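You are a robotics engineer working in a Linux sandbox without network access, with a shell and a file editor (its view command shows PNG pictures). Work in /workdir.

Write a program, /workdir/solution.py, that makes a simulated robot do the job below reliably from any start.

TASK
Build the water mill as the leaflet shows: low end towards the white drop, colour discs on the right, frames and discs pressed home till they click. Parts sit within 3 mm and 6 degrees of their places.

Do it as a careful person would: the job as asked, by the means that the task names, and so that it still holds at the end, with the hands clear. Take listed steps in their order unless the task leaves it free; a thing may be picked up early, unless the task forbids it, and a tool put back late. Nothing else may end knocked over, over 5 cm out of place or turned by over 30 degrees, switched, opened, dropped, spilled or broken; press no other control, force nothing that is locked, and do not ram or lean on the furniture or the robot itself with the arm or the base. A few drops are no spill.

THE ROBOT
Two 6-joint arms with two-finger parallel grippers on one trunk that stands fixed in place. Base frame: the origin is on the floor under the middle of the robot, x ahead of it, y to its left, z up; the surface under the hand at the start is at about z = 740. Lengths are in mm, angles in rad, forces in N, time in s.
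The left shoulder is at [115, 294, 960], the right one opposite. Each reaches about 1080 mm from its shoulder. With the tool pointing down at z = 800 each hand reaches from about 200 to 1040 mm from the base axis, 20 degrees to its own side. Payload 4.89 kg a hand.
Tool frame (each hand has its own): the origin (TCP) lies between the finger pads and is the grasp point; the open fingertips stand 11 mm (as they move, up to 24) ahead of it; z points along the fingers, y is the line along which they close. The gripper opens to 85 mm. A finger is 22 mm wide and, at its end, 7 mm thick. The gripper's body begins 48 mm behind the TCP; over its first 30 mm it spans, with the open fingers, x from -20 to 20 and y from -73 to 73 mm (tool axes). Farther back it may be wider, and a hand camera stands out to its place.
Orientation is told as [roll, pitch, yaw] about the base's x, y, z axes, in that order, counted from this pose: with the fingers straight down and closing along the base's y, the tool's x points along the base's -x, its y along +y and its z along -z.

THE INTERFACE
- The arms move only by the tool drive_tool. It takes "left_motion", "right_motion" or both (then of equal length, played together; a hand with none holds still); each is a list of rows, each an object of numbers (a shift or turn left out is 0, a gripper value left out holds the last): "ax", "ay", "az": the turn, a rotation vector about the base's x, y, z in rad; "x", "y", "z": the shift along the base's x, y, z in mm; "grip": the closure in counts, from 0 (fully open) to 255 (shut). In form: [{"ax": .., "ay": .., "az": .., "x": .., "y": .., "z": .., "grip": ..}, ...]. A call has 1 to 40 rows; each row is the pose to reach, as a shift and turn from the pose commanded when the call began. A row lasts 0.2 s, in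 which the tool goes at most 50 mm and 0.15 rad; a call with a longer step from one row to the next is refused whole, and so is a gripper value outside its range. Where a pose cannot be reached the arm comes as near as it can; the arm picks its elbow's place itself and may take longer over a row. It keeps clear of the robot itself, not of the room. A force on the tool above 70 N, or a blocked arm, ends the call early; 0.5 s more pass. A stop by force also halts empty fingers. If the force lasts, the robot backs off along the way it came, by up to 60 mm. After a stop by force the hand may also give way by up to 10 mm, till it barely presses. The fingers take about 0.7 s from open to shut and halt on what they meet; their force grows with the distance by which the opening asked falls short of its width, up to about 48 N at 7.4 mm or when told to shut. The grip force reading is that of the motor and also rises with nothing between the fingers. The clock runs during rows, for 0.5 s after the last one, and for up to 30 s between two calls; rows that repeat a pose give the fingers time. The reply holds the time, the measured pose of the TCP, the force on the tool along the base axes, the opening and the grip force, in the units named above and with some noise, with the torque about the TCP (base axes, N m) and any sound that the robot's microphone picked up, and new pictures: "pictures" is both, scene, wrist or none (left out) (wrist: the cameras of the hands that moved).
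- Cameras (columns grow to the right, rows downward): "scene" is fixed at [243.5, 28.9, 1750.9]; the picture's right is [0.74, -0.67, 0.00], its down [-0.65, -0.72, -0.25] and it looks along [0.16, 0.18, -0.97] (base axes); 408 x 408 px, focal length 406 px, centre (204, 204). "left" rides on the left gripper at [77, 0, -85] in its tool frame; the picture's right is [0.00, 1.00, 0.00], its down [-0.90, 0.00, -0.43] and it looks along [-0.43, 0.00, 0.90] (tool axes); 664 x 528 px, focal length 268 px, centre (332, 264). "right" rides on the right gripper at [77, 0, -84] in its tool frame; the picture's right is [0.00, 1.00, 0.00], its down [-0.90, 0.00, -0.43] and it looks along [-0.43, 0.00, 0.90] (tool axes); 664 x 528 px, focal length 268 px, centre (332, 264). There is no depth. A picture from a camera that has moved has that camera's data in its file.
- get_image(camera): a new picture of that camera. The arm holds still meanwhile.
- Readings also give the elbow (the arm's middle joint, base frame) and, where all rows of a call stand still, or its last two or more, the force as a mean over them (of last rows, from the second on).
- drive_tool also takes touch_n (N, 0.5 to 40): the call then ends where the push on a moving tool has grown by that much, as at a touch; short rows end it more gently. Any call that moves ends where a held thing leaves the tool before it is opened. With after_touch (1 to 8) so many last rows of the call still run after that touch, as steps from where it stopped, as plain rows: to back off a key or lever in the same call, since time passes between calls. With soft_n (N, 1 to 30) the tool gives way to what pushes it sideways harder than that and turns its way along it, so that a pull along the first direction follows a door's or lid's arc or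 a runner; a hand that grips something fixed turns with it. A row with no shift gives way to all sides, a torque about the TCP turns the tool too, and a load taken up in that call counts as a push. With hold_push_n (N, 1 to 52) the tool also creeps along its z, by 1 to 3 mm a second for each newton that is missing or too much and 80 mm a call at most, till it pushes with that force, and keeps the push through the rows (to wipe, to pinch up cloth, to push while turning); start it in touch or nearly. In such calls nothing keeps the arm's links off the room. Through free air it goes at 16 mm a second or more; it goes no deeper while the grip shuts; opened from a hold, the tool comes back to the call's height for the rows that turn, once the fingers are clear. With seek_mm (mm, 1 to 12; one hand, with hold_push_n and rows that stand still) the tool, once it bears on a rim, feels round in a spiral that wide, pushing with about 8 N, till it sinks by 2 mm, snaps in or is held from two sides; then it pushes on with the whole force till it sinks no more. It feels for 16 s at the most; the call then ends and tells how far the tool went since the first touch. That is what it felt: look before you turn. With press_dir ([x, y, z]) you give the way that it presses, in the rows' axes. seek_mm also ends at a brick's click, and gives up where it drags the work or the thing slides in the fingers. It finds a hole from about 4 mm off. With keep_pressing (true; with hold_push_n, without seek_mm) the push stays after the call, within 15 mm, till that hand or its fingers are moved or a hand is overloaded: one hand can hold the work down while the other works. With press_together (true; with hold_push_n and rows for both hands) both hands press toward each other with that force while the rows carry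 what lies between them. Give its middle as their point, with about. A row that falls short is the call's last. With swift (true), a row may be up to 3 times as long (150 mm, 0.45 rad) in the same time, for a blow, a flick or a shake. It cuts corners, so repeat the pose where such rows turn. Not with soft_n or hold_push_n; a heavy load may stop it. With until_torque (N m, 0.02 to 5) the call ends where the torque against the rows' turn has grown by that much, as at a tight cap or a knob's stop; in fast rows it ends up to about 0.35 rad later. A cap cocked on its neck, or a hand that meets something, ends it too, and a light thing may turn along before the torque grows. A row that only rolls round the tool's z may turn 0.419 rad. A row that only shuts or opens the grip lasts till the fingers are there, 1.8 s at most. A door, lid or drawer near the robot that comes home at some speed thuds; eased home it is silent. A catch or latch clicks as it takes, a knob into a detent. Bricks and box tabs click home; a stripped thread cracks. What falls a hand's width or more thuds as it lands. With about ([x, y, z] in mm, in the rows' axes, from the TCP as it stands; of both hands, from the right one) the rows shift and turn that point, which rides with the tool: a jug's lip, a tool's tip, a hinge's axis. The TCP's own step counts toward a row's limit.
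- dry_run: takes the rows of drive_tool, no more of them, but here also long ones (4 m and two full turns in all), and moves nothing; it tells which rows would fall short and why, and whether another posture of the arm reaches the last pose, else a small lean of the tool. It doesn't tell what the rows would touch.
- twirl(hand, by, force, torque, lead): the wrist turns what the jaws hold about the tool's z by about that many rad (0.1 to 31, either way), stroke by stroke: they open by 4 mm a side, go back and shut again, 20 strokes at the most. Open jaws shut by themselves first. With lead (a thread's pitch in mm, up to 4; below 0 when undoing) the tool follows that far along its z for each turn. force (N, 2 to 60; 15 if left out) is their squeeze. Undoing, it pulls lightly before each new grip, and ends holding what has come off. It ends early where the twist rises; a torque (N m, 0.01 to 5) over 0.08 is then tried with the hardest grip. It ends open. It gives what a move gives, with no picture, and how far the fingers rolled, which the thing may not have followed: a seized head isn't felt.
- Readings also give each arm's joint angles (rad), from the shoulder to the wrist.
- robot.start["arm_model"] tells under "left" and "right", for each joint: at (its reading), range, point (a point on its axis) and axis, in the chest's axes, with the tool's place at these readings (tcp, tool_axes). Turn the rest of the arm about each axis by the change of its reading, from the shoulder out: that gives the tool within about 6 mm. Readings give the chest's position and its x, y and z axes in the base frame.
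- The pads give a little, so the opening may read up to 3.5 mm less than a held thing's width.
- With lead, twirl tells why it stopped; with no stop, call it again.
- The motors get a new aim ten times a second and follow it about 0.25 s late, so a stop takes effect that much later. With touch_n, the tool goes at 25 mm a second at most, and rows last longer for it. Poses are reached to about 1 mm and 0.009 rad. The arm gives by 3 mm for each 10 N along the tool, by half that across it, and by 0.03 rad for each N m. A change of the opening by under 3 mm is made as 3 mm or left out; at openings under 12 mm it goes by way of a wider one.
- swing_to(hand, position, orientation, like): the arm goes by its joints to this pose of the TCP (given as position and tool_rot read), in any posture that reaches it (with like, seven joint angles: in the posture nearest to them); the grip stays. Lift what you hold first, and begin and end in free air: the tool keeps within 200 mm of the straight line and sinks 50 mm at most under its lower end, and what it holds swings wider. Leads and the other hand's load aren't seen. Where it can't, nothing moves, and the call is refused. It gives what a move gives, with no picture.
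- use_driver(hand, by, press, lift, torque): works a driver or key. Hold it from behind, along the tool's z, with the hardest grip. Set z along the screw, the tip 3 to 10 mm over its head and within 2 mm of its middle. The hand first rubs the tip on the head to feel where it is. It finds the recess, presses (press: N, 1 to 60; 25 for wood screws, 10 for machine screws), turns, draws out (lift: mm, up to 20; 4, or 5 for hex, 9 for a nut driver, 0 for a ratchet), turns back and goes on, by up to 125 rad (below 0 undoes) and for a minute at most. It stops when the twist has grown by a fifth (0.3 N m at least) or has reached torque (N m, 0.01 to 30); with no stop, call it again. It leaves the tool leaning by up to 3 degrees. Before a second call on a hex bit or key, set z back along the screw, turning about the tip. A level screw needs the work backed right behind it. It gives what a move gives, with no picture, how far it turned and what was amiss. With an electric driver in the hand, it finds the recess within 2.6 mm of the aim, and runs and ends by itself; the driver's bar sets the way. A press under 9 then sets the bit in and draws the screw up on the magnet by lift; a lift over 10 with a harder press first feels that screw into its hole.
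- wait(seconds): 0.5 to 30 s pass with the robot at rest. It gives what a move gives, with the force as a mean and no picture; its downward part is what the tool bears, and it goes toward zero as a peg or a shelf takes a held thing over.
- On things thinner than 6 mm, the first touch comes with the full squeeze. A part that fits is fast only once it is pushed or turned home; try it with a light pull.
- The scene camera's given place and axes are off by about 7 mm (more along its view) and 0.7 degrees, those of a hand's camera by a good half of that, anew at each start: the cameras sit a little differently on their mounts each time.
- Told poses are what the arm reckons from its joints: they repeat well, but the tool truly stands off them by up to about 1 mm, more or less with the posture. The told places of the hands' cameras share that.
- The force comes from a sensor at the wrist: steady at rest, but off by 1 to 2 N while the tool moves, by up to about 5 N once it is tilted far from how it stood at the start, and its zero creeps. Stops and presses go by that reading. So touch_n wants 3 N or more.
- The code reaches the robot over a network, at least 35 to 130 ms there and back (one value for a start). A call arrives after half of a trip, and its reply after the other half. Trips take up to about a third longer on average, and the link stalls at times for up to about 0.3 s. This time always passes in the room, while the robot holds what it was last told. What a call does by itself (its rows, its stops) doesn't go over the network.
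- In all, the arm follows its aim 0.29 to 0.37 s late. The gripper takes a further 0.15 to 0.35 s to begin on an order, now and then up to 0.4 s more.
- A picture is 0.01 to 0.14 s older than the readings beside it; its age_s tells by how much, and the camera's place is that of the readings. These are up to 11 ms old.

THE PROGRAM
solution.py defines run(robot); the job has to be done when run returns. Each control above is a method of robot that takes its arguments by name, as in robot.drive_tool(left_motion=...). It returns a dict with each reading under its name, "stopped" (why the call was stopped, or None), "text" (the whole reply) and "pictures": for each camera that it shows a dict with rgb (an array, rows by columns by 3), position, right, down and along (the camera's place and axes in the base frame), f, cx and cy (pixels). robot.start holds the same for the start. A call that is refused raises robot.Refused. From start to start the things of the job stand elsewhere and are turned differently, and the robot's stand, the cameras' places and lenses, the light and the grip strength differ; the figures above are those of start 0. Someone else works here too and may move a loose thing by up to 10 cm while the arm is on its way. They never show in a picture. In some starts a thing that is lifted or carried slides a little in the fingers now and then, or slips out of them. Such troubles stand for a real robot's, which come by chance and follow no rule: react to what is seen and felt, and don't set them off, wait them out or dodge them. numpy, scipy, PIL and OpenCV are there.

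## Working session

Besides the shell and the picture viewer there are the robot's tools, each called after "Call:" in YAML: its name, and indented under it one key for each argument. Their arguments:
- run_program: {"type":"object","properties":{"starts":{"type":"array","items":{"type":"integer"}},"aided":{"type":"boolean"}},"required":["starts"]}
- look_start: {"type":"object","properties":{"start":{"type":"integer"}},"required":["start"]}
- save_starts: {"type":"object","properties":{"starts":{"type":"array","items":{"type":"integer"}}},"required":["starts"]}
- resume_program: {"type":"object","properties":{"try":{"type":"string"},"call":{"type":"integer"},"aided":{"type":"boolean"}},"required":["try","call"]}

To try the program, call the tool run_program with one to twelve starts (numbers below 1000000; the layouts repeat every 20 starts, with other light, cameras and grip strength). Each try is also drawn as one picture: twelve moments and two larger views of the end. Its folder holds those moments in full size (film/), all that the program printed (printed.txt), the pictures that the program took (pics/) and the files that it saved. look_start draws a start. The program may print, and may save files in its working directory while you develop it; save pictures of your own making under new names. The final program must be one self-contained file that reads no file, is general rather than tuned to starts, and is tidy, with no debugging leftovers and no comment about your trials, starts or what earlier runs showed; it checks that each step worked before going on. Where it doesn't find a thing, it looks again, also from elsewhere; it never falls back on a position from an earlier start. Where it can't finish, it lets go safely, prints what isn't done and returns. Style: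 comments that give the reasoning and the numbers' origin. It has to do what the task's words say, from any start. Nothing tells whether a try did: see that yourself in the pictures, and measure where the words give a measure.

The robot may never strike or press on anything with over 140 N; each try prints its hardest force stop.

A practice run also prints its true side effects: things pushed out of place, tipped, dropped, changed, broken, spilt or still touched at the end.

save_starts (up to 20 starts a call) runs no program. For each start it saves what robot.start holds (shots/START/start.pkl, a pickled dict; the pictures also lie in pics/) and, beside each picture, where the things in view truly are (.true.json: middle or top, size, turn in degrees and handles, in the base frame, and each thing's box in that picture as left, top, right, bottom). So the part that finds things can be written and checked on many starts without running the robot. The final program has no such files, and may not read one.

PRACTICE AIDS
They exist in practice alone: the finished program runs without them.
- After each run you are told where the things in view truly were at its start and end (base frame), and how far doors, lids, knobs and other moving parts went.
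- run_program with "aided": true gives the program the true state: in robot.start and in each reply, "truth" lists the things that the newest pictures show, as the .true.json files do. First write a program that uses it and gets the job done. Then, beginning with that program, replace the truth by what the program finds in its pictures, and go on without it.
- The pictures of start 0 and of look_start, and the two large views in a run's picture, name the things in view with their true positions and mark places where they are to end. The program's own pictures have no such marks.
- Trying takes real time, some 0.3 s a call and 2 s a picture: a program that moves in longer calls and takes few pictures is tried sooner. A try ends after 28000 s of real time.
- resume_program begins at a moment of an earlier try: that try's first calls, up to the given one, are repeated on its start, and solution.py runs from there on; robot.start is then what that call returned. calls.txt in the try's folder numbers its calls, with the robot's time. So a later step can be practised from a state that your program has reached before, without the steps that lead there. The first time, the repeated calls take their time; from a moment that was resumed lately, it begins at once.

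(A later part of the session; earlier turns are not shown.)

```bash
cd /workdir && cat src/60_job.py
```

```text
# ------------------------------------------------------------------- the job

def way_out(T):
    """The way on which open fingers at a pose pass what is between them: steeply up if they point down."""
    return unit(UP - T[2, 1] * T[:3, 1]) if T[2, 2] < -0.45 else -T[:3, 2]


class Job(Bench):
    """The left hand places all parts; the right one helps to press the discs on, and to change grips."""

    SETBACKS = 12       # after so many the job is given up
    HANDS_APART = 6.0   # at a hand-over; the two arms' told places differ by up to 2 mm
    MEETING_PLACES = ((0, -130, 220), (0, -130, 320), (-70, -200, 280), (70, -200, 280))    # from the basin

    def __init__(self, robot):
        super().__init__(robot)
        self.places, self.misses = leaflet(), []

    # ---- choosing grips

    def free_goals(self, place):
        return [goal for goal in place.goals if not any(
            t.shape is place.shape and norm(t.place - apply(self.basin.T, goal[:3, 3])) < 20 for t in self.mill)]

    def plan(self, hand, place, thing):
        """For each grip, the goals at which the hand is clear with it, the best first.

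        The best is where the tool is most upright and, of the two slots, the one
        further from the rack: so no frame has to be carried over the other.
        """
        obstacles, free, plans = self.obstacles(hand, [thing]), self.free_goals(place), {}
        shifts = [shift(), shift(*place.exit), shift(*place.way * (place.entry + 20))]
        for grip in place.grips:
            def rank(goal):
                return round((goal @ grip.T)[2, 2], 3), (self.basin.T @ goal)[1, 3]

            goals = [goal for goal in sorted(free, key=rank)[:5] if all(
                obstacles.distance(hand.balls(self.basin.T @ S @ goal @ grip.T, grip.parting, laden=False)) > 3
                for S in shifts)]
            if goals:
                plans[grip] = goals
        return plans

    def usable(self, hand, thing, grips, T=None):
        """The grips that have room at a thing (if it lay at T), each with an opening and a way out."""
        T = thing.T if T is None else T
        around, itself = self.obstacles(hand, [thing]), Obstacles(Thing(thing.shape, T).blocks())
        choices = [(grip, grip.opening) for grip in grips]
        if hand is self.left:   # it sees where it grasps, so in a tight place 2.5 mm at each finger will do
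            choices += [(grip, grip.width + 5) for grip in grips if grip.opening > grip.width + 6]
        for grip, opening in choices:
            tool = T @ grip.T
            # What lies on something is taken from above, and squeezed from its sides.
            if thing is not self.other(hand).load and (tool[2, 2] > -0.45 or abs(tool[2, 1]) > 0.72):
                continue
            snug = np.clip(itself.distance(gripper_balls(tool, opening)), -2, 2) - 0.7
            # A hand that does not see comes along its tool, so that it keeps off the part until the last.
            for way in (way_out(tool), -tool[:3, 2]) if hand is self.left else (-tool[:3, 2],):
                poses = [shift(*way * rise) @ tool for rise in (0, 6, 12, 18, 25, 35, 45)]
                if not around.let_pass([hand.balls(at, opening, laden=False) for at in poses[::2]], 1.5):
                    break
                if all(itself.distance(gripper_balls(at, opening)) > snug for at in poses):
                    yield grip, opening, way
                    break

    def meetings(self, giver, grips):
        """Poses of a held part, each with a grip for the other hand that has room; the handiest first."""
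        taker, thing, held = self.other(giver), giver.load, inv(giver.hold)
        fingers = gripper_balls(held, giver.opening + 14)
        grips = [grip for grip in grips if room_between(grip.balls, fingers) > self.HANDS_APART]
        # It is handiest if each tool points from its own shoulder down towards the part.
        turns = Rotation.random(1500, random_state=0).as_matrix()
        tools = np.array([held[:3, 2]] + [grip.T[:3, 2] for grip in grips]) @ turns.transpose(0, 2, 1)
        ease = tools[:, 1:] @ (0.3, 0.6 * taker.side, -0.74) + tools[:, :1] @ (0.3, 0.6 * giver.side, -0.74)
        ease -= np.linspace(0, 0.4, len(grips))     # the grips are listed by how well they hold
        around = Obstacles(self.obstacles(giver).blocks)
        for k, (x, y, z) in itertools.product(np.argsort(-ease, axis=None)[:400], self.MEETING_PLACES):
            grip = grips[k % len(grips)]
            T = pose(self.basin.place + (x, y, z), turns[k // len(grips)]) @ shift(*-thing.shape.middle)
            tool = T @ grip.T
            arm, drawn_back = (giver.balls(T @ held @ shift(z=-back), laden=False) for back in (0, 45))
            ways = (taker.balls(tool @ shift(z=-back), grip.opening) for back in (0, 20, 45))
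            if min(map(around.distance, (arm, drawn_back, skin_balls(thing.shape, T)))) > 25 and all(
                    around.distance(balls) > self.MARGIN and room_between(balls, arm) > self.HANDS_APART
                    for balls in ways):
                yield T, grip

    # ---- taking and putting down

    def take(self, hand, thing, grips):
        """Grasps a thing with the first grip that has room, looking again just before.

        Returns that grip, or None if none of them can be reached.
        """
        def above(rise):
            return shift(*way * rise) @ thing.T @ grip.T

        def doubts(grip):   # how often a like grip has missed; at a part as laid out, that is mostly chance
            return sum(name == thing.shape.name and norm((T - grip.T)[:3, 2]) < 0.45 and gap(T, grip.T)[0] < 15
                       for name, T in self.misses) // (3 if thing.level else 1)

        for _ in range(5):
            for grip, opening, way in self.usable(hand, thing, sorted(grips, key=doubts)):
                if self.travel(hand, above(45), opening):
                    break
            else:
                return None
            if hand is self.left:   # the right camera's mount is not known so well
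                self.refind(self.look(hand), thing)
            distance, angle = gap(hand.aim, above(45))
            if distance > 8 or angle > 0.1:
                continue
            self.slide(hand, above(35))
            if not self.feel(hand, above(0), 8) and gap(hand.T, above(0))[0] < 3:
                self.grip(hand, 0)
                if abs(hand.opening - grip.width) < 3:
                    hand.width, hand.parting = hand.opening, grip.parting
                    hand.carry(thing)
                    return grip
                self.grip(hand, opening)
            self.misses.append((thing.shape.name, grip.T))
            self.slide(hand, above(45))
        raise Trouble(f"the {thing.shape.name} could not be grasped")

    def lift(self, hand):
        """Lifts the load out of its stand. A fallen part may sag as it is lifted, so it is looked at."""
        self.slide(hand, shift(z=25) @ hand.aim, 8)
        if not hand.load.level:
            self.measure(hand, with_mill=False)
            self.work_free(hand)
        hand.load.level = False

    def let_go(self, hand, way):
        hand.carry(None)
        self.grip(hand, hand.parting)
        self.slide(hand, shift(*way) @ hand.aim, 12)

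    def lodgings(self, hand, thing, hold, ways):
        """Free poses on the trays and in the basin at which the hand can set a thing down."""
        spots = [apply(tray.T, (x, y, 0))[:2].tolist() + [TRAY_FLOOR] for tray in self.trays.values()
                 for x in range(-105, 106, 35) for y in range(-80, 81, 40)]
        spots += [apply(self.basin.T, (x, 0, BASIN_FLOOR)) for x in (-40, 0, 40) if len(self.mill) < 3]
        spots += [apply(t.T, (0, 0, 16)) for t in self.things if t.shape is RACK]   # between its slots
        spots = sorted(np.array(spots), key=lambda spot: norm(spot - thing.middle))
        obstacles, shape = self.obstacles(hand, [thing]), thing.shape
        for rest, towards in itertools.product(ways, range(0, 360, 30)):
            centred = spun("z", towards + heading(self.basin.T)) @ rest @ shift(*-shape.middle)
            centred[2, 3] -= apply(centred, shape.corners)[:, 2].min()
            tool = centred @ inv(hold)
            if tool[2, 2] > 0.3 or abs(tool[2, 1]) > 0.7:
                continue
            # Raised by 8 mm, the thing has to be 6 mm from all around it.
            free = (T for T in (shift(*spot) @ centred for spot in spots)
                    if obstacles.distance(skin_balls(shape, shift(z=8) @ T)) > 6
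                    and obstacles.distance(hand.balls(T @ inv(hold), hand.parting, laden=False)) > 1)
            yield from itertools.islice(free, 4)

    def set_down(self, hand, poses):
        """Puts the load down at the first of some poses that can be reached; tells if it did."""
        for T in itertools.islice(poses, 8):
            tool = T @ inv(hand.hold)
            if self.travel(hand, shift(z=25) @ tool):
                self.feel(hand, shift(z=-5) @ tool, 4, 1.5)
                self.let_go(hand, 45 * way_out(tool))
                return True
        return False

    def pass_on(self, giver, grips):
        """Hands the load to the other hand, which takes it by one of some grips; gives that grip."""
        taker, thing = self.other(giver), giver.load
        for T, grip in itertools.islice(self.meetings(giver, grips), 12):
            if not self.travel(giver, T @ inv(giver.hold)):
                continue
            self.measure(giver, with_mill=False)
            if self.take(taker, thing, [grip]):
                self.let_go(giver, -45 * giver.T[:3, 2])
                self.park(giver)
                return grip
            self.park(taker)
        raise Trouble(f"the hands cannot meet at the {thing.shape.name}")

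    def nudge(self, thing, grips):
        """Pushes a fallen part, the shut fingertips at its edge, to where most of some grips have room."""
        hand, shape, back = self.left, thing.shape, inv(thing.T)
        around, pushes = self.obstacles(hand, [thing]), []
        for length, towards in itertools.product((45, 90), range(0, 360, 30)):
            way, across, _ = spun("z", towards)[:3, :3].T
            # It may slide down from what it lies on, but not up anything.
            if not around.let_pass([skin_balls(shape, shift(*way * gone + 6 * UP) @ thing.T)
                                    for gone in (20, length)], 1):
                continue
            room = len(list(self.usable(hand, thing, grips, shift(*length * way) @ thing.T)))
            # The further off its middle, the more it turns instead. Leaning fingers need a longer run-up.
            for aside, run_up in itertools.product((0, 15, -15, 30, -30, 45, -45), (0, 14)):
                eye = thing.middle + aside * across + 2 * UP - 200 * way
                depth = shape.depth(apply(back, eye), back[None, :3, :3] @ way)[0][0]
                if room and depth < np.inf:
                    pushes.append((room / (20 + abs(aside)), eye + (depth - run_up) * way, way, length))
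        turns = [leaning(lean, towards, spin) for lean in (0, 25, 45, 60) for towards in range(0, 360, 30)
                 for spin in (90, -90, 180)]
        for _, point, way, length in sorted(pushes, key=lambda push: -push[0]):
            ends = [shift(*point + gone * way) for gone in (-25, length)]
            T = self.poke(hand, point, way, (axes for axes in turns if around.let_pass(
                [hand.balls(end @ axes @ shift(z=-tip_ahead(0)), 0) for end in ends], 2)))
            if T is not None:
                self.feel(hand, shift(*length * way) @ T, 6)
                self.slide(hand, shift(*25 * UP - 15 * way) @ hand.aim)
                self.forget(thing)
                raise Trouble(f"the {shape.name} had to be pushed out of its corner")

    def pick_up(self, thing, place, plans, last):
        """Gets a part into the left hand by a planned grip, if need be by way of the right hand.

        The `last` part of its kind is nudged if there is no room at it.
        """
        def apart(grip, others):
            return any(room_between(grip.balls, other.balls) > self.HANDS_APART for other in others)

        hand = self.left
        grip = self.take(hand, thing, plans)
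        if grip:
            self.lift(hand)
            return grip
        # The right hand grasps blind, so its fingers have to open wide.
        spare = spare_grips(thing.shape)
        helps = [grip for grip in spare if grip.opening > grip.width + 15 and apart(grip, plans)]
        lifts = [grip for grip in place.grips + spare if apart(grip, helps)]
        if self.take(hand, thing, lifts):
            self.lift(hand)
            self.pass_on(hand, helps)
            return self.pass_on(self.right, plans)
        if last:
            self.nudge(thing, [*plans, *lifts])
        return None

    # ---- building

    def insert(self, hand, place, goals):
        """Brings the load to a goal, lined up by sight; where it catches, a little aside."""
        way, entry = place.way, place.entry
        u, v = np.eye(3)[np.abs(way) < 0.5]

        def tool(offset):
            return self.basin.T @ shift(*offset) @ goal @ inv(hand.hold)

        for _ in range(4):
            for goal in goals:
                if self.travel(hand, tool(way * (entry + 20))):
                    break
            else:
                raise Trouble(f"there is no way to the {place.name}'s place")
            self.measure(hand)
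            if gap(hand.aim, tool(way * (entry + 20)))[0] < 12:
                break
        # Downwards the touch tells the end. Sideways the mill slides before a touch
        # is felt, so the part first goes 5 mm in, and the picture tells if it caught.
        stages = (-3,) if way @ UP else (entry - 5, 0.5)
        try:
            # The parts find their way in from about 1 mm off.
            for a, b in ((0, 0), (0, 0), (0, 1), (0, -1), (1, 0), (-1, 0), (0, 2), (0, -2)):
                aside = 1.3 * (a * u + b * v)
                self.slide(hand, tool(aside + way * (entry + 5)))
                self.measure(hand)
                self.slide(hand, tool(aside + way * (entry + 2)))
                for height in stages:
                    self.feel(hand, tool(aside + way * height), 5, 1.2)
                    self.measure(hand)
                    if (apply(inv(self.basin.T), hand.load.place) - goal[:3, 3]) @ way > max(height, 0) + 3:
                        break
                else:
                    return goal
            raise Trouble(f"the {place.name} does not go into its place")
        except Trouble:
            self.slide(hand, shift(*self.basin.T[:3, :3] @ way * (entry + 20)) @ hand.aim, 12)
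            raise

    def press(self, place, pushes):
        """Presses harder step by step until it clicks, and eases off.

        `pushes` gives each hand's pose at the touch and the direction to press in.
        """
        def go(force):
            goals = {hand: shift(*give(T, force * way)) @ T for hand, (T, way) in pushes.items()}
            self.drive({hand: [blend(hand.aim, T, min(k / 5, 1)) for k in range(1, 8)] for hand, T in goals.items()})

        place.presses += 1
        try:
            for force in (12, 22, 32, 42, 51, 59):      # push fits take up to 45 N; about 0.9 of these arrive
                if not self.clicks:
                    go(force)
            go(0)
            self.drive({hand: [shift(*-back * way) @ T for back in (7, 15, 15)] for hand, (T, way) in pushes.items()})
        finally:
            place.thing.fast = self.clicks > 0

    def poke(self, hand, point, way, turns):
        """Brings the shut fingertips 15 mm before a point, turned in one of some ways.

        Gives their pose at the touch, where their foremost edge is on the point; None if there is no way.
        """
        obstacles = self.obstacles(hand)
        for axes in turns:
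            edges = apply(axes, [(x, 0, tip_ahead(0)) for x in (-11, 11)])
            T = shift(*point - edges[edges @ way > (edges @ way).max() - 1].mean(0)) @ axes
            before = shift(*-15 * way) @ T
            if obstacles.distance(hand.balls(before, 0)) > 6 and self.travel(hand, before, 0):
                return T
        return None

    def press_frame(self, place):
        """Presses on the front horn, over the slot's middle; held, it would slide and wedge a finger."""
        hand, towards = self.left, 90 + (heading(self.basin.T) + 90) % 180 - 90
        T = self.poke(hand, apply(place.thing.T, (0, 0, FRAME_TOP)), -UP,
                      [leaning(lean, towards, spin) for lean in (0, 20, -20, 40) for spin in (180, 0)])
        if T is None:
            raise Trouble(f"there is no way to press the {place.name}")
        if not self.feel(hand, shift(z=-3) @ T, 5, 1.5):
            self.slide(hand, shift(z=15) @ T)
            raise Trouble(f"the {place.name} is not felt")
        self.press(place, {hand: (hand.aim, -UP)})
        # The hand that brings the next frame hides the basin, so this is the time to measure it.
        self.grip(hand, FULL_OPENING)
        if not self.fit_mill([self.look(hand)]):
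            raise Trouble("the mill is not where it was")

    def press_disc(self, place):
        """The mill is light, so one hand presses the disc and the other the axle's far end."""
        x, _, z = place.goals[0][:3, 3]
        along = self.basin.T[:3, 1]
        # A disc that droops on the axle's end jams; every second push is high, to right it.
        high = 8 * (place.presses % 2)
        ends = [((x, LONG_END + DISC_BORE - DISC_THICK - 1, z + high), along), ((x, SHORT_END, z), -along)]
        pushes = {}
        for hand, (point, way) in zip((self.left, self.right), sorted(ends, key=lambda end: end[1][1])):
            towards = np.degrees(np.arctan2(way[1], way[0]))
            turns = [pose(axes=turn(np.radians(roll) * hand.side * way)) @ leaning(lean, towards, spin)
                     for roll in (0, -25, 25, -45) for lean in (40, 32, 50, 25, 20) for spin in (0, 180)]
            pushes[hand] = self.poke(hand, apply(self.basin.T, point), way, turns), way
            if pushes[hand][0] is None:
                raise Trouble(f"there is no way to press the {place.name}")
        self.drive({hand: [blend(hand.aim, T, min(k / 5, 1)) for k in range(1, 7)] for hand, (T, _) in pushes.items()})
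        self.press(place, pushes)
        self.park(self.right)

    def fit_in(self, place, thing, goal):
        place.thing, thing.T = thing, self.basin.T @ goal
        self.mill.append(thing)

    def fetch(self, place):
        """Takes a part for a place and sets it in."""
        hand = self.left
        # A fallen part goes first, as it may lie on others. Else the nearest leaves the hand most room.
        parts = sorted(self.loose(place.shape), key=lambda t: (t.level, norm(t.middle[:2])))
        for thing in parts:
            plans = self.plan(hand, place, thing)
            grip = self.pick_up(thing, place, plans, thing is parts[-1])
            if grip:
                break
        else:
            raise Trouble(f"the {place.name} " + ("lies out of reach" if parts else "is not to be seen"))
        self.fit_in(place, thing, self.insert(hand, place, plans[grip]))
        self.let_go(hand, self.basin.T[:3, :3] @ place.exit)
        if not self.check_seat([self.look(hand)], thing):
            raise Trouble(f"the {place.name} does not sit right")

    def is_done(self, place):
        return place.thing in self.mill and (place.thing.fast or not place.clicks or place.presses >= 3)

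    def build(self, place):
        """Takes a place one step further."""
        if place.thing not in self.mill:
            place.presses = self.clicks = 0
            # A part that slipped out right over its place may have fallen into it.
            most, degrees = ENTERED.get(place.shape, SEATED)
            between_goals = 0 if place.shape.axis is None else 7.5      # a round part has one every 15 degrees
            for thing, goal in itertools.product(self.loose(place.shape), self.free_goals(place)):
                distance, angle = gap(thing.T, self.basin.T @ goal)
                if distance < most and np.degrees(angle) < np.hypot(degrees, between_goals):
                    return self.fit_in(place, thing, goal)
            self.fetch(place)
        else:
            (self.press_frame if place.shape is FRAME else self.press_disc)(place)
            if not place.thing.fast:
                raise Trouble(f"the {place.name} did not click")

    def clear_hands(self):
        """Sets down what is held, and draws the right hand back."""
        for hand in (hand for hand in (self.left, self.right) if hand.load):
            load = hand.load
            self.park(self.other(hand))
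            if not self.set_down(hand, self.lodgings(hand, load, hand.hold, rests(load.shape))):
                self.feel(hand, shift(z=TABLE - 5 - apply(load.T, load.shape.corners)[:, 2].min()) @ hand.aim, 4)
                self.let_go(hand, 45 * way_out(hand.T))
            self.forget(load)
        self.park(self.right)

    def assemble(self):
        """Works through the leaflet; after each setback, and at the end, it looks everything over."""
        setbacks, surveyed, sure = 0, False, True
        while True:
            try:
                if not surveyed:
                    self.survey()
                    surveyed = True
                if not sure:
                    self.clear_hands()
                    self.review()
                    sure = True
                place = next((place for place in self.places if not self.is_done(place)), None)
                if place:
                    self.build(place)
                elif self.inspect():
                    return
            except Trouble as trouble:
                print(f"Setback: {trouble}.")
                setbacks, sure = setbacks + 1, False
                if setbacks >= self.SETBACKS:
                    return

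    def inspect(self):
        """Looks at the finished mill from three sides."""
        views = self.look_round(apply(self.basin.T, (0, 0, 170)), 330)
        for place in self.places:
            if views and not self.check_seat(views, place.thing):
                raise Trouble(f"the {place.name} does not sit right")
        return True

    def finish(self):
        """Leaves the hands empty and clear, and tells what is not done."""
        try:
            self.clear_hands()
            self.park(self.left)
        except Trouble as trouble:
            print(f"Not clear: {trouble}.")
        undone = [f"the {place.name} is not " + ("pressed home" if place.thing in self.mill else "in its place")
                  for place in self.places if place.thing not in self.mill or place.clicks and not place.thing.fast]
        print("Not done: " + "; ".join(undone) + "." if undone else "The mill is built.")


def run(robot):
    job = Job(robot)
    try:
        job.assemble()
    finally:
        job.finish()
```

```bash
cd /workdir && cat src/50_bench.py
```

```text
# ----------------------------------------------------------------- the bench

# The height of each part's origin where it is laid out (in the rack, on the
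# chocks, in the socket or on the tray), and the headings that look different.
LAID_OUT = {FRAME: (TABLE + 9, range(0, 360, 6)), FRAME_PAIR: (TABLE + 9, range(0, 360, 6)),
            WHEEL: (TABLE + 47, range(0, 360, 12)), DISC: (TRAY_FLOOR, [0]),
            BRIDGE: (TRAY_FLOOR, range(0, 360, 12)), HOPPER: (TABLE + 8, range(0, 180, 12)),
            STRAINER: (TRAY_FLOOR, range(0, 180, 12))}
STANDS = {FRAME_PAIR: RACK, WHEEL: CHOCKS, HOPPER: SOCKET}
PARTS = (FRAME, FRAME, WHEEL, WHEEL, BRIDGE, HOPPER, DISC, DISC, STRAINER)
# How far off its place a part may sit in the mill, as (mm, degrees). The task allows 3 and 6. A frame or a
# disc that is yet to be pressed need only have entered: its slot is 17 mm deep, its bore 13.
SEATED, ENTERED = (2.8, 5), {FRAME: (6, 6), DISC: (10, 20)}
SHEET_SLOPE = unit((193, 0, 265))       # up the leaflet
# Sights of (heading, elevation, distance) at the table to the left (1) and right (-1) of the basin.
SIGHTS = {-1: [(-35, 60, 430), (-15, 55, 430), (0, 50, 430), (-35, 60, 500)],
          1: [(90, 55, 420), (75, 55, 420), (60, 55, 420), (75, 55, 500)]}


def block(x0=-3000, x1=3000, y0=-3000, y1=3000, z0=0, z1=3000):
    return faces(box(x0, x1, y0, y1, z0, z1))


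def sheet(x, y, towards=0.0):
    """The plane of a leaflet whose foot passes through a place; it leans back towards a heading."""
    normal = spun("z", towards)[:3, :3] @ np.cross(SHEET_SLOPE, (0, 1, 0))
    return np.r_[normal, -normal @ (x, y, TABLE)]


def righted(shape, T):
    """The same pose; for a round part, the one of its like poses that is turned most as it was laid out."""
    if shape.axis is None:
        return T
    return max((T @ spun("xyz"[shape.axis], angle) for angle in range(360)),
               key=lambda T: T[0, 0] if shape is DISC else T[2, 2])


class Bench(Rig):
    """Finds the things on the table and keeps track of them."""

    def __init__(self, robot):
        super().__init__(robot)
        self.basin, self.mill, self.trays, self.walls = None, [], {}, []
        self.lost, self.searched = [], []   # parts at their last known poses; (shape, point) examined in vain
        # The left wall is not nearer than the arm reaches out at the start.
        balls = self.left.balls(self.left.T, leeway=LEEWAY)
        self.wall = (balls[:, 1] + balls[:, 3]).max() if balls is not None else 0.0

    def loose(self, *shapes):
        return [t for t in self.things if t.shape in shapes and t not in (*self.mill, self.left.load)]

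    def missing(self):
        """The shapes of the parts whose places are not known."""
        shapes = list(PARTS)
        for thing in self.things:
            if thing.shape in shapes:
                shapes.remove(thing.shape)
        return shapes

    def furnish(self, leaflet_plane=()):
        """Sets the room's blocks from the places of the basin and the trays.

        The table stands along a wall on the left, with a kitchen counter and its oven on the right and
        the leaflet at the back. Basin and trays stand in a row, 267 mm apart and 215 mm behind the
        table's edge, each give or take 55 mm in x and 25 mm in y. The blocks are drawn at the nearest
        that this allows. Until a tray is found, a high block covers where it and its parts may be.
        """
        x, y = self.basin.place[:2]
        row = np.array([(x, y)] + [tray.place[:2] - (0, 267 * side) for side, tray in self.trays.items()])
        edge, left, right = row[:, 0].max() - 270, row[:, 1].max() - 25, row[:, 1].min() + 25
        self.walls = [block(y0=max(self.wall + 5, left + 440)), block(x0=edge + 695),
                      block(x0=edge + 50, y1=right - 447, z1=912), block(x0=edge + 225, y1=right - 516, z1=1180)]
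        # The leaflet, 420 mm wide, is at least 25 mm behind what stands in front of it.
        for side, y0, y1, depth in ((0, -140, 140, 140), (1, 140, 330, 180), (-1, -330, -140, 180)):
            foot = (self.trays[side].place[0] if side in self.trays else x - 70 * abs(side)) + depth
            self.walls.append(np.vstack([block(y0=y + y0, y1=y + y1), sheet(foot, y), *leaflet_plane]))
        unknown = {1: block(x0=x - 230, y0=y + 150, z1=TABLE + 190), -1: block(x0=x - 230, y1=y - 120, z1=TABLE + 90)}
        self.room = [block(z1=TABLE), *self.walls] + [unknown[side] for side in unknown if side not in self.trays]

    def find_leaflet(self, views):
        """A list with the leaflet's plane, moved 12 mm nearer for safety; an empty one if it does not show.

        Its foot is the line behind the basin at which the table's beige changes to the paper's bluer white.
        """
        x, y = self.basin.place[:2]
        lines = list(itertools.product(x + np.arange(130, 380, 3), np.arange(-14, 15, 1.5)))
        feet = np.array([shift(at, y, TABLE) @ spun("z", towards) for at, towards in lines])
        strip = np.array([(0, along, 0) for along in range(-100, 101, 5)])
        paper, table = (np.vstack([strip + k * way for k in (4, 8, 12)]) @ feet[:, :3, :3].transpose(0, 2, 1)
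                        + feet[:, None, :3, 3] for way in (SHEET_SLOPE, np.array([-1, 0, 0])))
        contrast = 0
        for view in views:
            image = cv2.GaussianBlur(view.image, (0, 0), 1)
            other = view.masks["hiding"] + view.masks["blue"] + view.masks["wood"]
            blue = np.where(other > 0, np.nan, image[..., 2] / (image.sum(2) + 1))
            change = np.clip(view.read(blue, paper, np.nan) - view.read(blue, table, np.nan), -0.03, 0.03)
            contrast = contrast + np.nan_to_num(change).mean(1) / len(views)
        at, towards = lines[contrast.argmax()]
        return [sheet(at - 12, y, towards)] if contrast.max() > 0.007 else []     # other lines give 0.004

    def on_table(self, points, beyond=0.0):
        """Which points are at most some way inside the walls, the counter and the leaflet."""
        return np.all([(points @ planes[:, :3].T + planes[:, 3]).max(-1) > -beyond for planes in self.walls], axis=0)

    def park(self, hand):
        """Takes a hand out of the other's way, to beside the trunk."""
        for x, y, z in ((290, 380, 1120), (330, 300, 1150), (350, 220, 1200), (400, 150, 1250)):
            T = shift(x, -y * hand.side, z) @ DOWN
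            if gap(hand.T, T)[0] < 10 or self.travel(hand, T):
                return
        raise Trouble(f"the {hand.name} hand has no way back")

    # ---- the first look round

    def spot_basin(self):
        """Roughly where the basin is: the largest patch of its blue on the table."""
        poses = poses_around(shift(600, 200, TABLE), 420, range(0, 180, 15), 20)
        pictures = self.robot.start["pictures"]
        self.room = [block(z1=TABLE), block(x0=250, z1=TABLE + 190), block(y0=self.wall + 5)]
        for hand in (None, self.right, self.left):
            if hand:    # it may have hidden the basin
                self.park(hand)
                pictures = {name: self.robot.get_image(camera=name)["pictures"][name] for name in pictures}
            for name in ("scene", "right", "left"):
                view = View(pictures[name], colour_cast([pictures[name]]))
                for T in best_poses(view, BASIN, poses, 1, 30, least=0.35):
                    return Thing(BASIN, T)
        raise Trouble("the basin is not to be seen")

    def find_mill(self, view):
        """Seeks the basin far round its last place, its -x end at the white drop; tells if it is found."""
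        poses = poses_around(levelled(self.basin.T), 150, range(0, 180, 5), 10)
        hiders = [t for t in (self.left.load,) if t]
        found = search(view, BASIN, poses, hiders, count=5, apart=20, sigma=(15, 15, 5, 0.01, 0.01, 0.2))
        if not found or found[0][0] < (0.5 if len(self.mill) == 1 else 0.3):
            return False
        ways = [levelled(found[0][1].T) @ spun("z", half_turn) for half_turn in (0, 180)]
        if self.trays:      # it is only pushed about, not turned round
            T = min(ways, key=lambda T: gap(T, self.basin.T)[1])
        else:
            drop = np.insert(circle(4, 8, (DROP_X, 0)), 2, BASIN_FLOOR, axis=1)
            white = [view.share("white", apply(T, drop)) for T in ways]
            if max(white) < min(white) + 0.4:
                return False
            T = ways[int(np.argmax(white))]
        T[2, 3] = TABLE
        change = T @ inv(self.basin.T)
        for thing in self.mill:
            thing.T = change @ thing.T
        return True

    def survey(self):
        """Finds the basin, the trays and the parts, and the left camera's true mount."""
        self.basin, self.trays = self.basin or self.spot_basin(), {}
        self.things, self.mill = [self.basin], [self.basin]
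        self.furnish()
        self.park(self.right)
        hand = self.left
        for towards in (0, 45, 90):
            view = self.look_at(hand, self.basin.place, [(towards, 68, 340), (towards, 55, 340)])
            if view and self.find_mill(view):
                break
        else:
            raise Trouble("the basin's white drop is not to be seen")
        self.furnish()
        # The trays flank the basin. Seen from four sides, it also shows how the camera sits.
        over_wheels = self.look_aside(-1)
        close = self.look_at(hand, self.basin.middle, [(45, 50, 250), (30, 55, 270), (60, 60, 270)])
        over_frames = self.look_aside(1)
        views = [v for v in (view, over_wheels, close, over_frames) if v]
        body = Body([self.basin], self.basin.T, (15, 15, 0.4, 0.002, 0.002, 0.1))
        mount = fit(views, [body], reaches=(14, 10, 8, 6, 6, 4, 3, 2, 2), calibrate=True)
        if body.support < 0.7 or not (over_wheels and over_frames):
            raise Trouble("the basin does not show clearly")
        hand.mount = mount
        for view in views:
            view.mount, view.T = mount, view.told @ mount
        self.take_stock(over_frames, 1, (FRAME_PAIR, BRIDGE, DISC, DISC))
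        self.take_stock(over_wheels, -1, (HOPPER, WHEEL, WHEEL, STRAINER))
        self.furnish(self.find_leaflet(views))

    def look_aside(self, side):
        return self.look_at(self.left, self.basin.place + [0, 170 * side, 20], SIGHTS[side])

    def take_stock(self, view, side, shapes):
        """Finds the left (1) or right (-1) tray and the parts laid out on it; if need be, from elsewhere."""
        guess = shift(*self.basin.place[:2], TABLE) @ shift(y=265 * side)
        found = search(view, TRAY, poses_around(guess, 120, range(-12, 13, 3), 8), self.things, count=3)
        if not found:
            raise Trouble("a tray is not to be seen")
        tray = self.trays[side] = found[0][1]
        self.things.append(tray)
        self.furnish()
        unseen = self.find_all(view, shapes, tray.place)
        if unseen:      # they stand somewhere there all the same
            x, y, _ = tray.place
            unknown = block(x - 160, x + 160, y - 140, y + 140, z1=TABLE + 190)
            for view in self.look_round(tray.place + 60 * UP, 330, 2, unknown):
                unseen = self.find_all(view, unseen, tray.place)

    def find_all(self, view, shapes, middle):
        """Seeks parts of some shapes on a tray, then round it; gives the shapes that are not seen."""
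        parts, unseen = [], []
        for shape in shapes:
            thing = self.find(view, shape, middle, 150) or self.find(view, shape, middle, 280)
            if thing:
                new = [Thing(FRAME, thing.T @ shift(y=y)) for y in RACK_Y] if shape is FRAME_PAIR else [thing]
                parts += new
                self.things += new + ([Thing(STANDS[shape], thing.T)] if shape in STANDS else [])
            else:
                unseen.append(shape)
        if parts:   # now that it is known what hides what, all fit better
            fit([view], [resting([t], LAID_OUT[t.shape][0]) for t in parts], self.things, (6, 4, 3, 2))
        return unseen

    def find(self, view, shape, near, radius, instead_of=None, to_beat=0.0):
        """A thing of a shape, standing as it was laid out, that is not yet known."""
        height, headings = LAID_OUT[shape]
        known = [t for t in self.things if t is not instead_of]
        poses = poses_around(shift(near[0], near[1], height), radius, headings, 8 if radius > 60 else 5)
        free = self.on_table(poses[:, :3, 3], 20)
        for twin in (t for t in known if t.shape is shape):
            free &= norm(poses[:, :3, 3] - twin.place, axis=1) > 35
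        found = search(view, shape, poses[free], known, count=5) if free.any() else []
        if found and shape is WHEEL:    # only the white axle tells its two ends apart
            ways = np.array([found[0][1].T @ spun("z", half_turn) for half_turn in (0, 180)])
            found = search(view, shape, ways, known, count=2)
        return found[0][1] if found and found[0][0] > max(0.55, to_beat) else None

    # ---- looking again

    def confirm(self, views, thing):
        """Fits a loose thing where it was last seen, and gives its support; 1 if it is hidden."""
        before = thing.T
        if thing.level:
            body = resting([thing], LAID_OUT[thing.shape][0])
        else:   # its turn, and its distance from a single camera, are better known from several close views
            slack = (3, 3, 3 if len(views) > 1 else 0.05, 0.003, 0.003, 0.003)
            body = Body([thing], pose(thing.middle, views[0].T[:3, :3]), slack)
        fit(views, [body], self.things, (8, 6, 4, 3, 2, 2))
        if body.count <= 30 or body.support < 0.5:
            thing.T = before
        return body.support if body.count > 30 else 1.0

    def refind(self, view, thing):
        """Makes sure of a loose thing's pose just before it is grasped."""
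        support = self.confirm([view], thing)
        # A fair fit may still be a wrong one, as when it is off by one row of the strainer's holes.
        found = thing.level and support < 0.85 and self.find(view, thing.shape, thing.place, 30, thing, support)
        if found:
            thing.T = found.T
        elif support < 0.5 and thing is not self.right.load:
            self.forget(thing)
            raise Trouble(f"the {thing.shape.name} is not where it was")

    def fit_mill(self, views, bodies=()):
        """Fits the mill, along with some bodies; tells whether it is still about where it was."""
        parts = [t for t in self.mill if all(t not in body.things for body in bodies)]
        before, mill = [t.T for t in parts], resting(parts, TABLE)
        fit(views, [*bodies, mill], self.things, (8, 6, 4, 3, 2, 2))
        # Where little of it shows, the two edges of its rim can be mixed up, which makes 2.5 mm.
        if mill.count < 150 or mill.support < 0.4:
            for thing, T in zip(parts, before):
                thing.T = T
        return mill.count < 50 or mill.support > 0.3

    def measure(self, hand, with_mill=True):
        """Fits the held part and the mill in one picture; either may have been shifted.

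        Only the left camera's mount is known well, so it also looks at the right hand's load.
        """
        load, others = hand.load, [t for t in self.things if t is not hand.load]
        views = [self.look(hand)] if hand is self.left else self.look_round(load.middle, 240, 2)
        if not views:
            raise Trouble("the hand finds no way to look from")
        for second_try in (False, True):
            before, held, moved = load.T, Body([load], hand.T, IN_HAND), False
            if with_mill:
                moved = not self.fit_mill(views, [held])
            else:
                fit(views, [held], others, (8, 6, 4, 3, 2, 2))
            slid = held.count > 30 and held.support < (0.4 if second_try else 0.6)
            if slid or held.count <= 30:
                load.T = before
            if not (slid or moved) or second_try:
                break
            if slid:
                turns = np.radians(range(-45, 46, 5)) if held.sigma[4] == IN_HAND[4] else [0.0]
                slides = itertools.product(range(-21, 22, 3), range(-21, 22, 3), turns)
                poses = np.array([hand.T @ step(np.array([x, 0, z, 0, a, 0])) @ hand.hold for x, z, a in slides])
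                for support, found in search(views[0], load.shape, poses, others, 6, 6, IN_HAND, hand.T)[:1]:
                    load.T = found.T if support > held.support else load.T
            if moved:
                self.find_mill(views[0])
        hand.carry(load)
        if slid or moved:
            raise Trouble(f"the {load.shape.name if slid else 'mill'} is not where it was")

    def misplaced(self, views, thing):
        """Whether some views show that a part of the mill is off its place."""
        goal, (distance, degrees) = inv(self.basin.T) @ thing.T, ENTERED.get(thing.shape, SEATED)
        part = floating(thing, [max(4, 0.7 * distance)] * 3 + [np.radians(degrees) / 2] * 3)
        there = self.fit_mill(views, [part])
        seen, thing.T = Thing(thing.shape, thing.T), self.basin.T @ goal
        if not there:
            raise Trouble("the mill is not where it was")
        off = norm(seen.middle - thing.middle) > distance or gap(seen.T, thing.T)[1] > np.radians(degrees)
        return part.count > 30 and (off or part.support < 0.35)

    def check_seat(self, views, thing):
        """Tells if a part of the mill sits right; before it is given up, it is looked at from close by."""
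        if not thing.fast and self.misplaced(views, thing):
            if self.misplaced(views + self.look_round(thing.middle, 260, 2), thing):
                self.forget(thing)
        return thing in self.mill

    def look_round(self, point, distance, count=3, unknown=None):
        """Views of a point from several sides, as far apart as the arm can get; it keeps off an `unknown` block."""
        views, headings, room = [], [], self.room
        self.room = room if unknown is None else room + [unknown]
        try:
            for towards in (10, 90, -60, 130, 50, -25, 170, -100):
                if len(views) < count and all(abs(towards - other) > 30 for other in headings):
                    sights = [(towards, elevation, distance + more) for more in (0, 70) for elevation in (55, 68, 42)]
                    view = self.look_at(self.left, point, sights)
                    if view:
                        views.append(view)
                        headings.append(towards)
        finally:
            self.room = room
        return views

    def review(self):
        """Looks over the whole table, and hunts for each part that is not where it was."""
        ahead = self.look_at(self.left, self.basin.middle, [(0, 65, 470), (20, 55, 470), (45, 55, 470)])
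        aside = {side: self.look_aside(side) for side in (-1, 1)}
        views = [view for view in (ahead, *aside.values()) if view]
        if not views:
            raise Trouble("the hand finds no way to look from")
        if not self.fit_mill(views) and not any(self.find_mill(view) and self.fit_mill(views) for view in views):
            raise Trouble("the mill is not to be seen")
        for side, view in aside.items():
            if view:
                self.refind_tray(view, self.trays[side])
        # The frames go first, since a fallen one may cover other parts.
        for shape in dict.fromkeys(PARTS):
            for thing in [t for t in self.things if t.shape is shape]:
                if thing in self.mill:
                    self.check_seat(views, thing)
                elif self.confirm(views, thing) < 0.6:
                    self.forget(thing)
            while shape in self.missing() and self.hunt(views, shape):
                pass

    def refind_tray(self, view, tray):
        """Finds a tray again, in case it has been pushed; its stands are fixed to it."""
        others = [t for t in self.things if t is not tray]
        for support, found in search(view, TRAY, poses_around(tray.T, 100, range(-12, 13, 3), 8), others, count=3)[:1]:
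            if support > 0.4 and gap(found.T, tray.T)[0] > 4:
                change = found.T @ inv(tray.T)
                for thing in [t for t in self.things if t.shape in (TRAY, *STANDS.values())
                              and norm(t.place - tray.place) < 170]:
                    thing.T = change @ thing.T

    def forget(self, thing):
        self.things, self.mill = ([t for t in known if t is not thing] for known in (self.things, self.mill))
        self.lost.append(thing)

    def hunt(self, views, shape):
        """Looks closely where a part was last, and at the largest stray patches of its colour; tells if it is found."""
        former = [t for t in self.lost if t.shape is shape]
        spots, mill = [], Obstacles([planes for thing in self.mill for planes in thing.blocks()])
        for view in views:
            for area, middle, _ in itertools.islice(blobs(view.stray(shape, self.things, self.basin.place)), 20):
                eye, ray = view.T[:3, 3], view.rays(middle)
                for height in range(0, 280, 30):    # it lies on the table or on the mill
                    point = eye + ray * (TABLE + shape.radius / 2 + height - eye[2]) / min(ray[2], -0.1)
                    size = area / (view.scale_at(point) * shape.radius) ** 2
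                    borne = not height or mill.distance(np.array([[*point, 0.7 * shape.radius]])) < 0
                    if borne and 0.1 < size < 6 and norm(point - self.basin.place) < 520 and self.on_table(point, 40):
                        spots.append((view, min(size, 1.0), point))

        def agreement(point):
            return sum(max((size / (1 + (norm(point - other) / 35) ** 2) for seen_in, size, other in spots
                            if seen_in is view), default=0) for view in views)

        def failures(point):
            return sum(sought is shape and norm(point - other) < 70 for sought, other in self.searched)

        points = [t.middle for t in former] + sorted((point for _, _, point in spots), key=agreement, reverse=True)
        for _ in range(3 + len(former)):
            if not points:
                break
            point = min(points, key=failures)
            if self.examine(shape, point, former):
                if shape not in self.missing():
                    self.lost = [t for t in self.lost if t.shape is not shape]
                    self.searched = [spot for spot in self.searched if spot[0] is not shape]
                return True
            self.searched.append((shape, point))
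            points = [other for other in points if norm(point - other) > 70]
        return False

    def examine(self, shape, point, former):
        """Looks from close by for parts of a shape near a point; tells if it found one.

        `former` are such parts at their last known poses.
        """
        # However the part lies there, it is within this block.
        (x, y, z), r = point, shape.radius
        views = self.look_round(point, 210 + r, 3, block(x - r, x + r, y - r, y + r, z1=z + r + 10))
        found = []
        while shape in self.missing() and (thing := self.recognise(views, shape, point, former)):
            self.things.append(thing)
            found.append(thing)
        if len(found) > 1:      # one may lean on the other
            fit(views, [floating(thing, LYING) for thing in found], self.things)
        return bool(found)

    def recognise(self, views, shape, near, former):
        """A part that some close views show near a point, in whatever pose; or None."""
        patches = [patch for view in views for patch in [Patch(view, shape, self.things, near)] if patch.own.any()]
        if len(patches) < 2:
            return None
        guesses = tumble(patches, shape, near)
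        if shape.axis is not None:  # its patch is the same with the ends swapped
            middle = shift(*shape.patch_points.mean(0) * np.eye(3)[shape.axis])
            guesses += [T @ middle @ spun("x", 180) @ inv(middle) for T in guesses[:3]]
        guesses += [thing.T for thing in (self.find(patches[0].view, shape, near, 60), *former) if thing]
        twins, rated = [t for t in self.things if t.shape is shape], []
        for T in guesses:
            thing = Thing(shape, T, level=False)
            body = floating(thing, LYING)
            fit(views, [body], self.things, (14, 10, 8, 6, 6, 4, 3, 2, 2))
            for view in views:
                view.T = view.told @ view.mount
            likeness = np.mean([patch.likeness(thing) for patch in patches])
            if body.support > 0.45 and likeness > 0.35 and apply(thing.T, shape.skin)[:, 2].min() > TABLE - 4 \
                    and all(norm(thing.middle - twin.middle) > 11 for twin in twins):
                rated.append((body.support + likeness, thing))
        if not rated:
            return None
        thing = max(rated, key=lambda pair: pair[0])[1]
        thing.T = righted(shape, thing.T)
        # If it stands as it was laid out, its height and tilt are known better than the pictures tell.
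        level = shift(*thing.place[:2], LAID_OUT[shape][0]) @ spun("z", heading(thing.T))
        if norm(apply(level, shape.corners) - apply(thing.T, shape.corners), axis=1).max() < 3:
            thing.T, thing.level = level, True
        return thing
```

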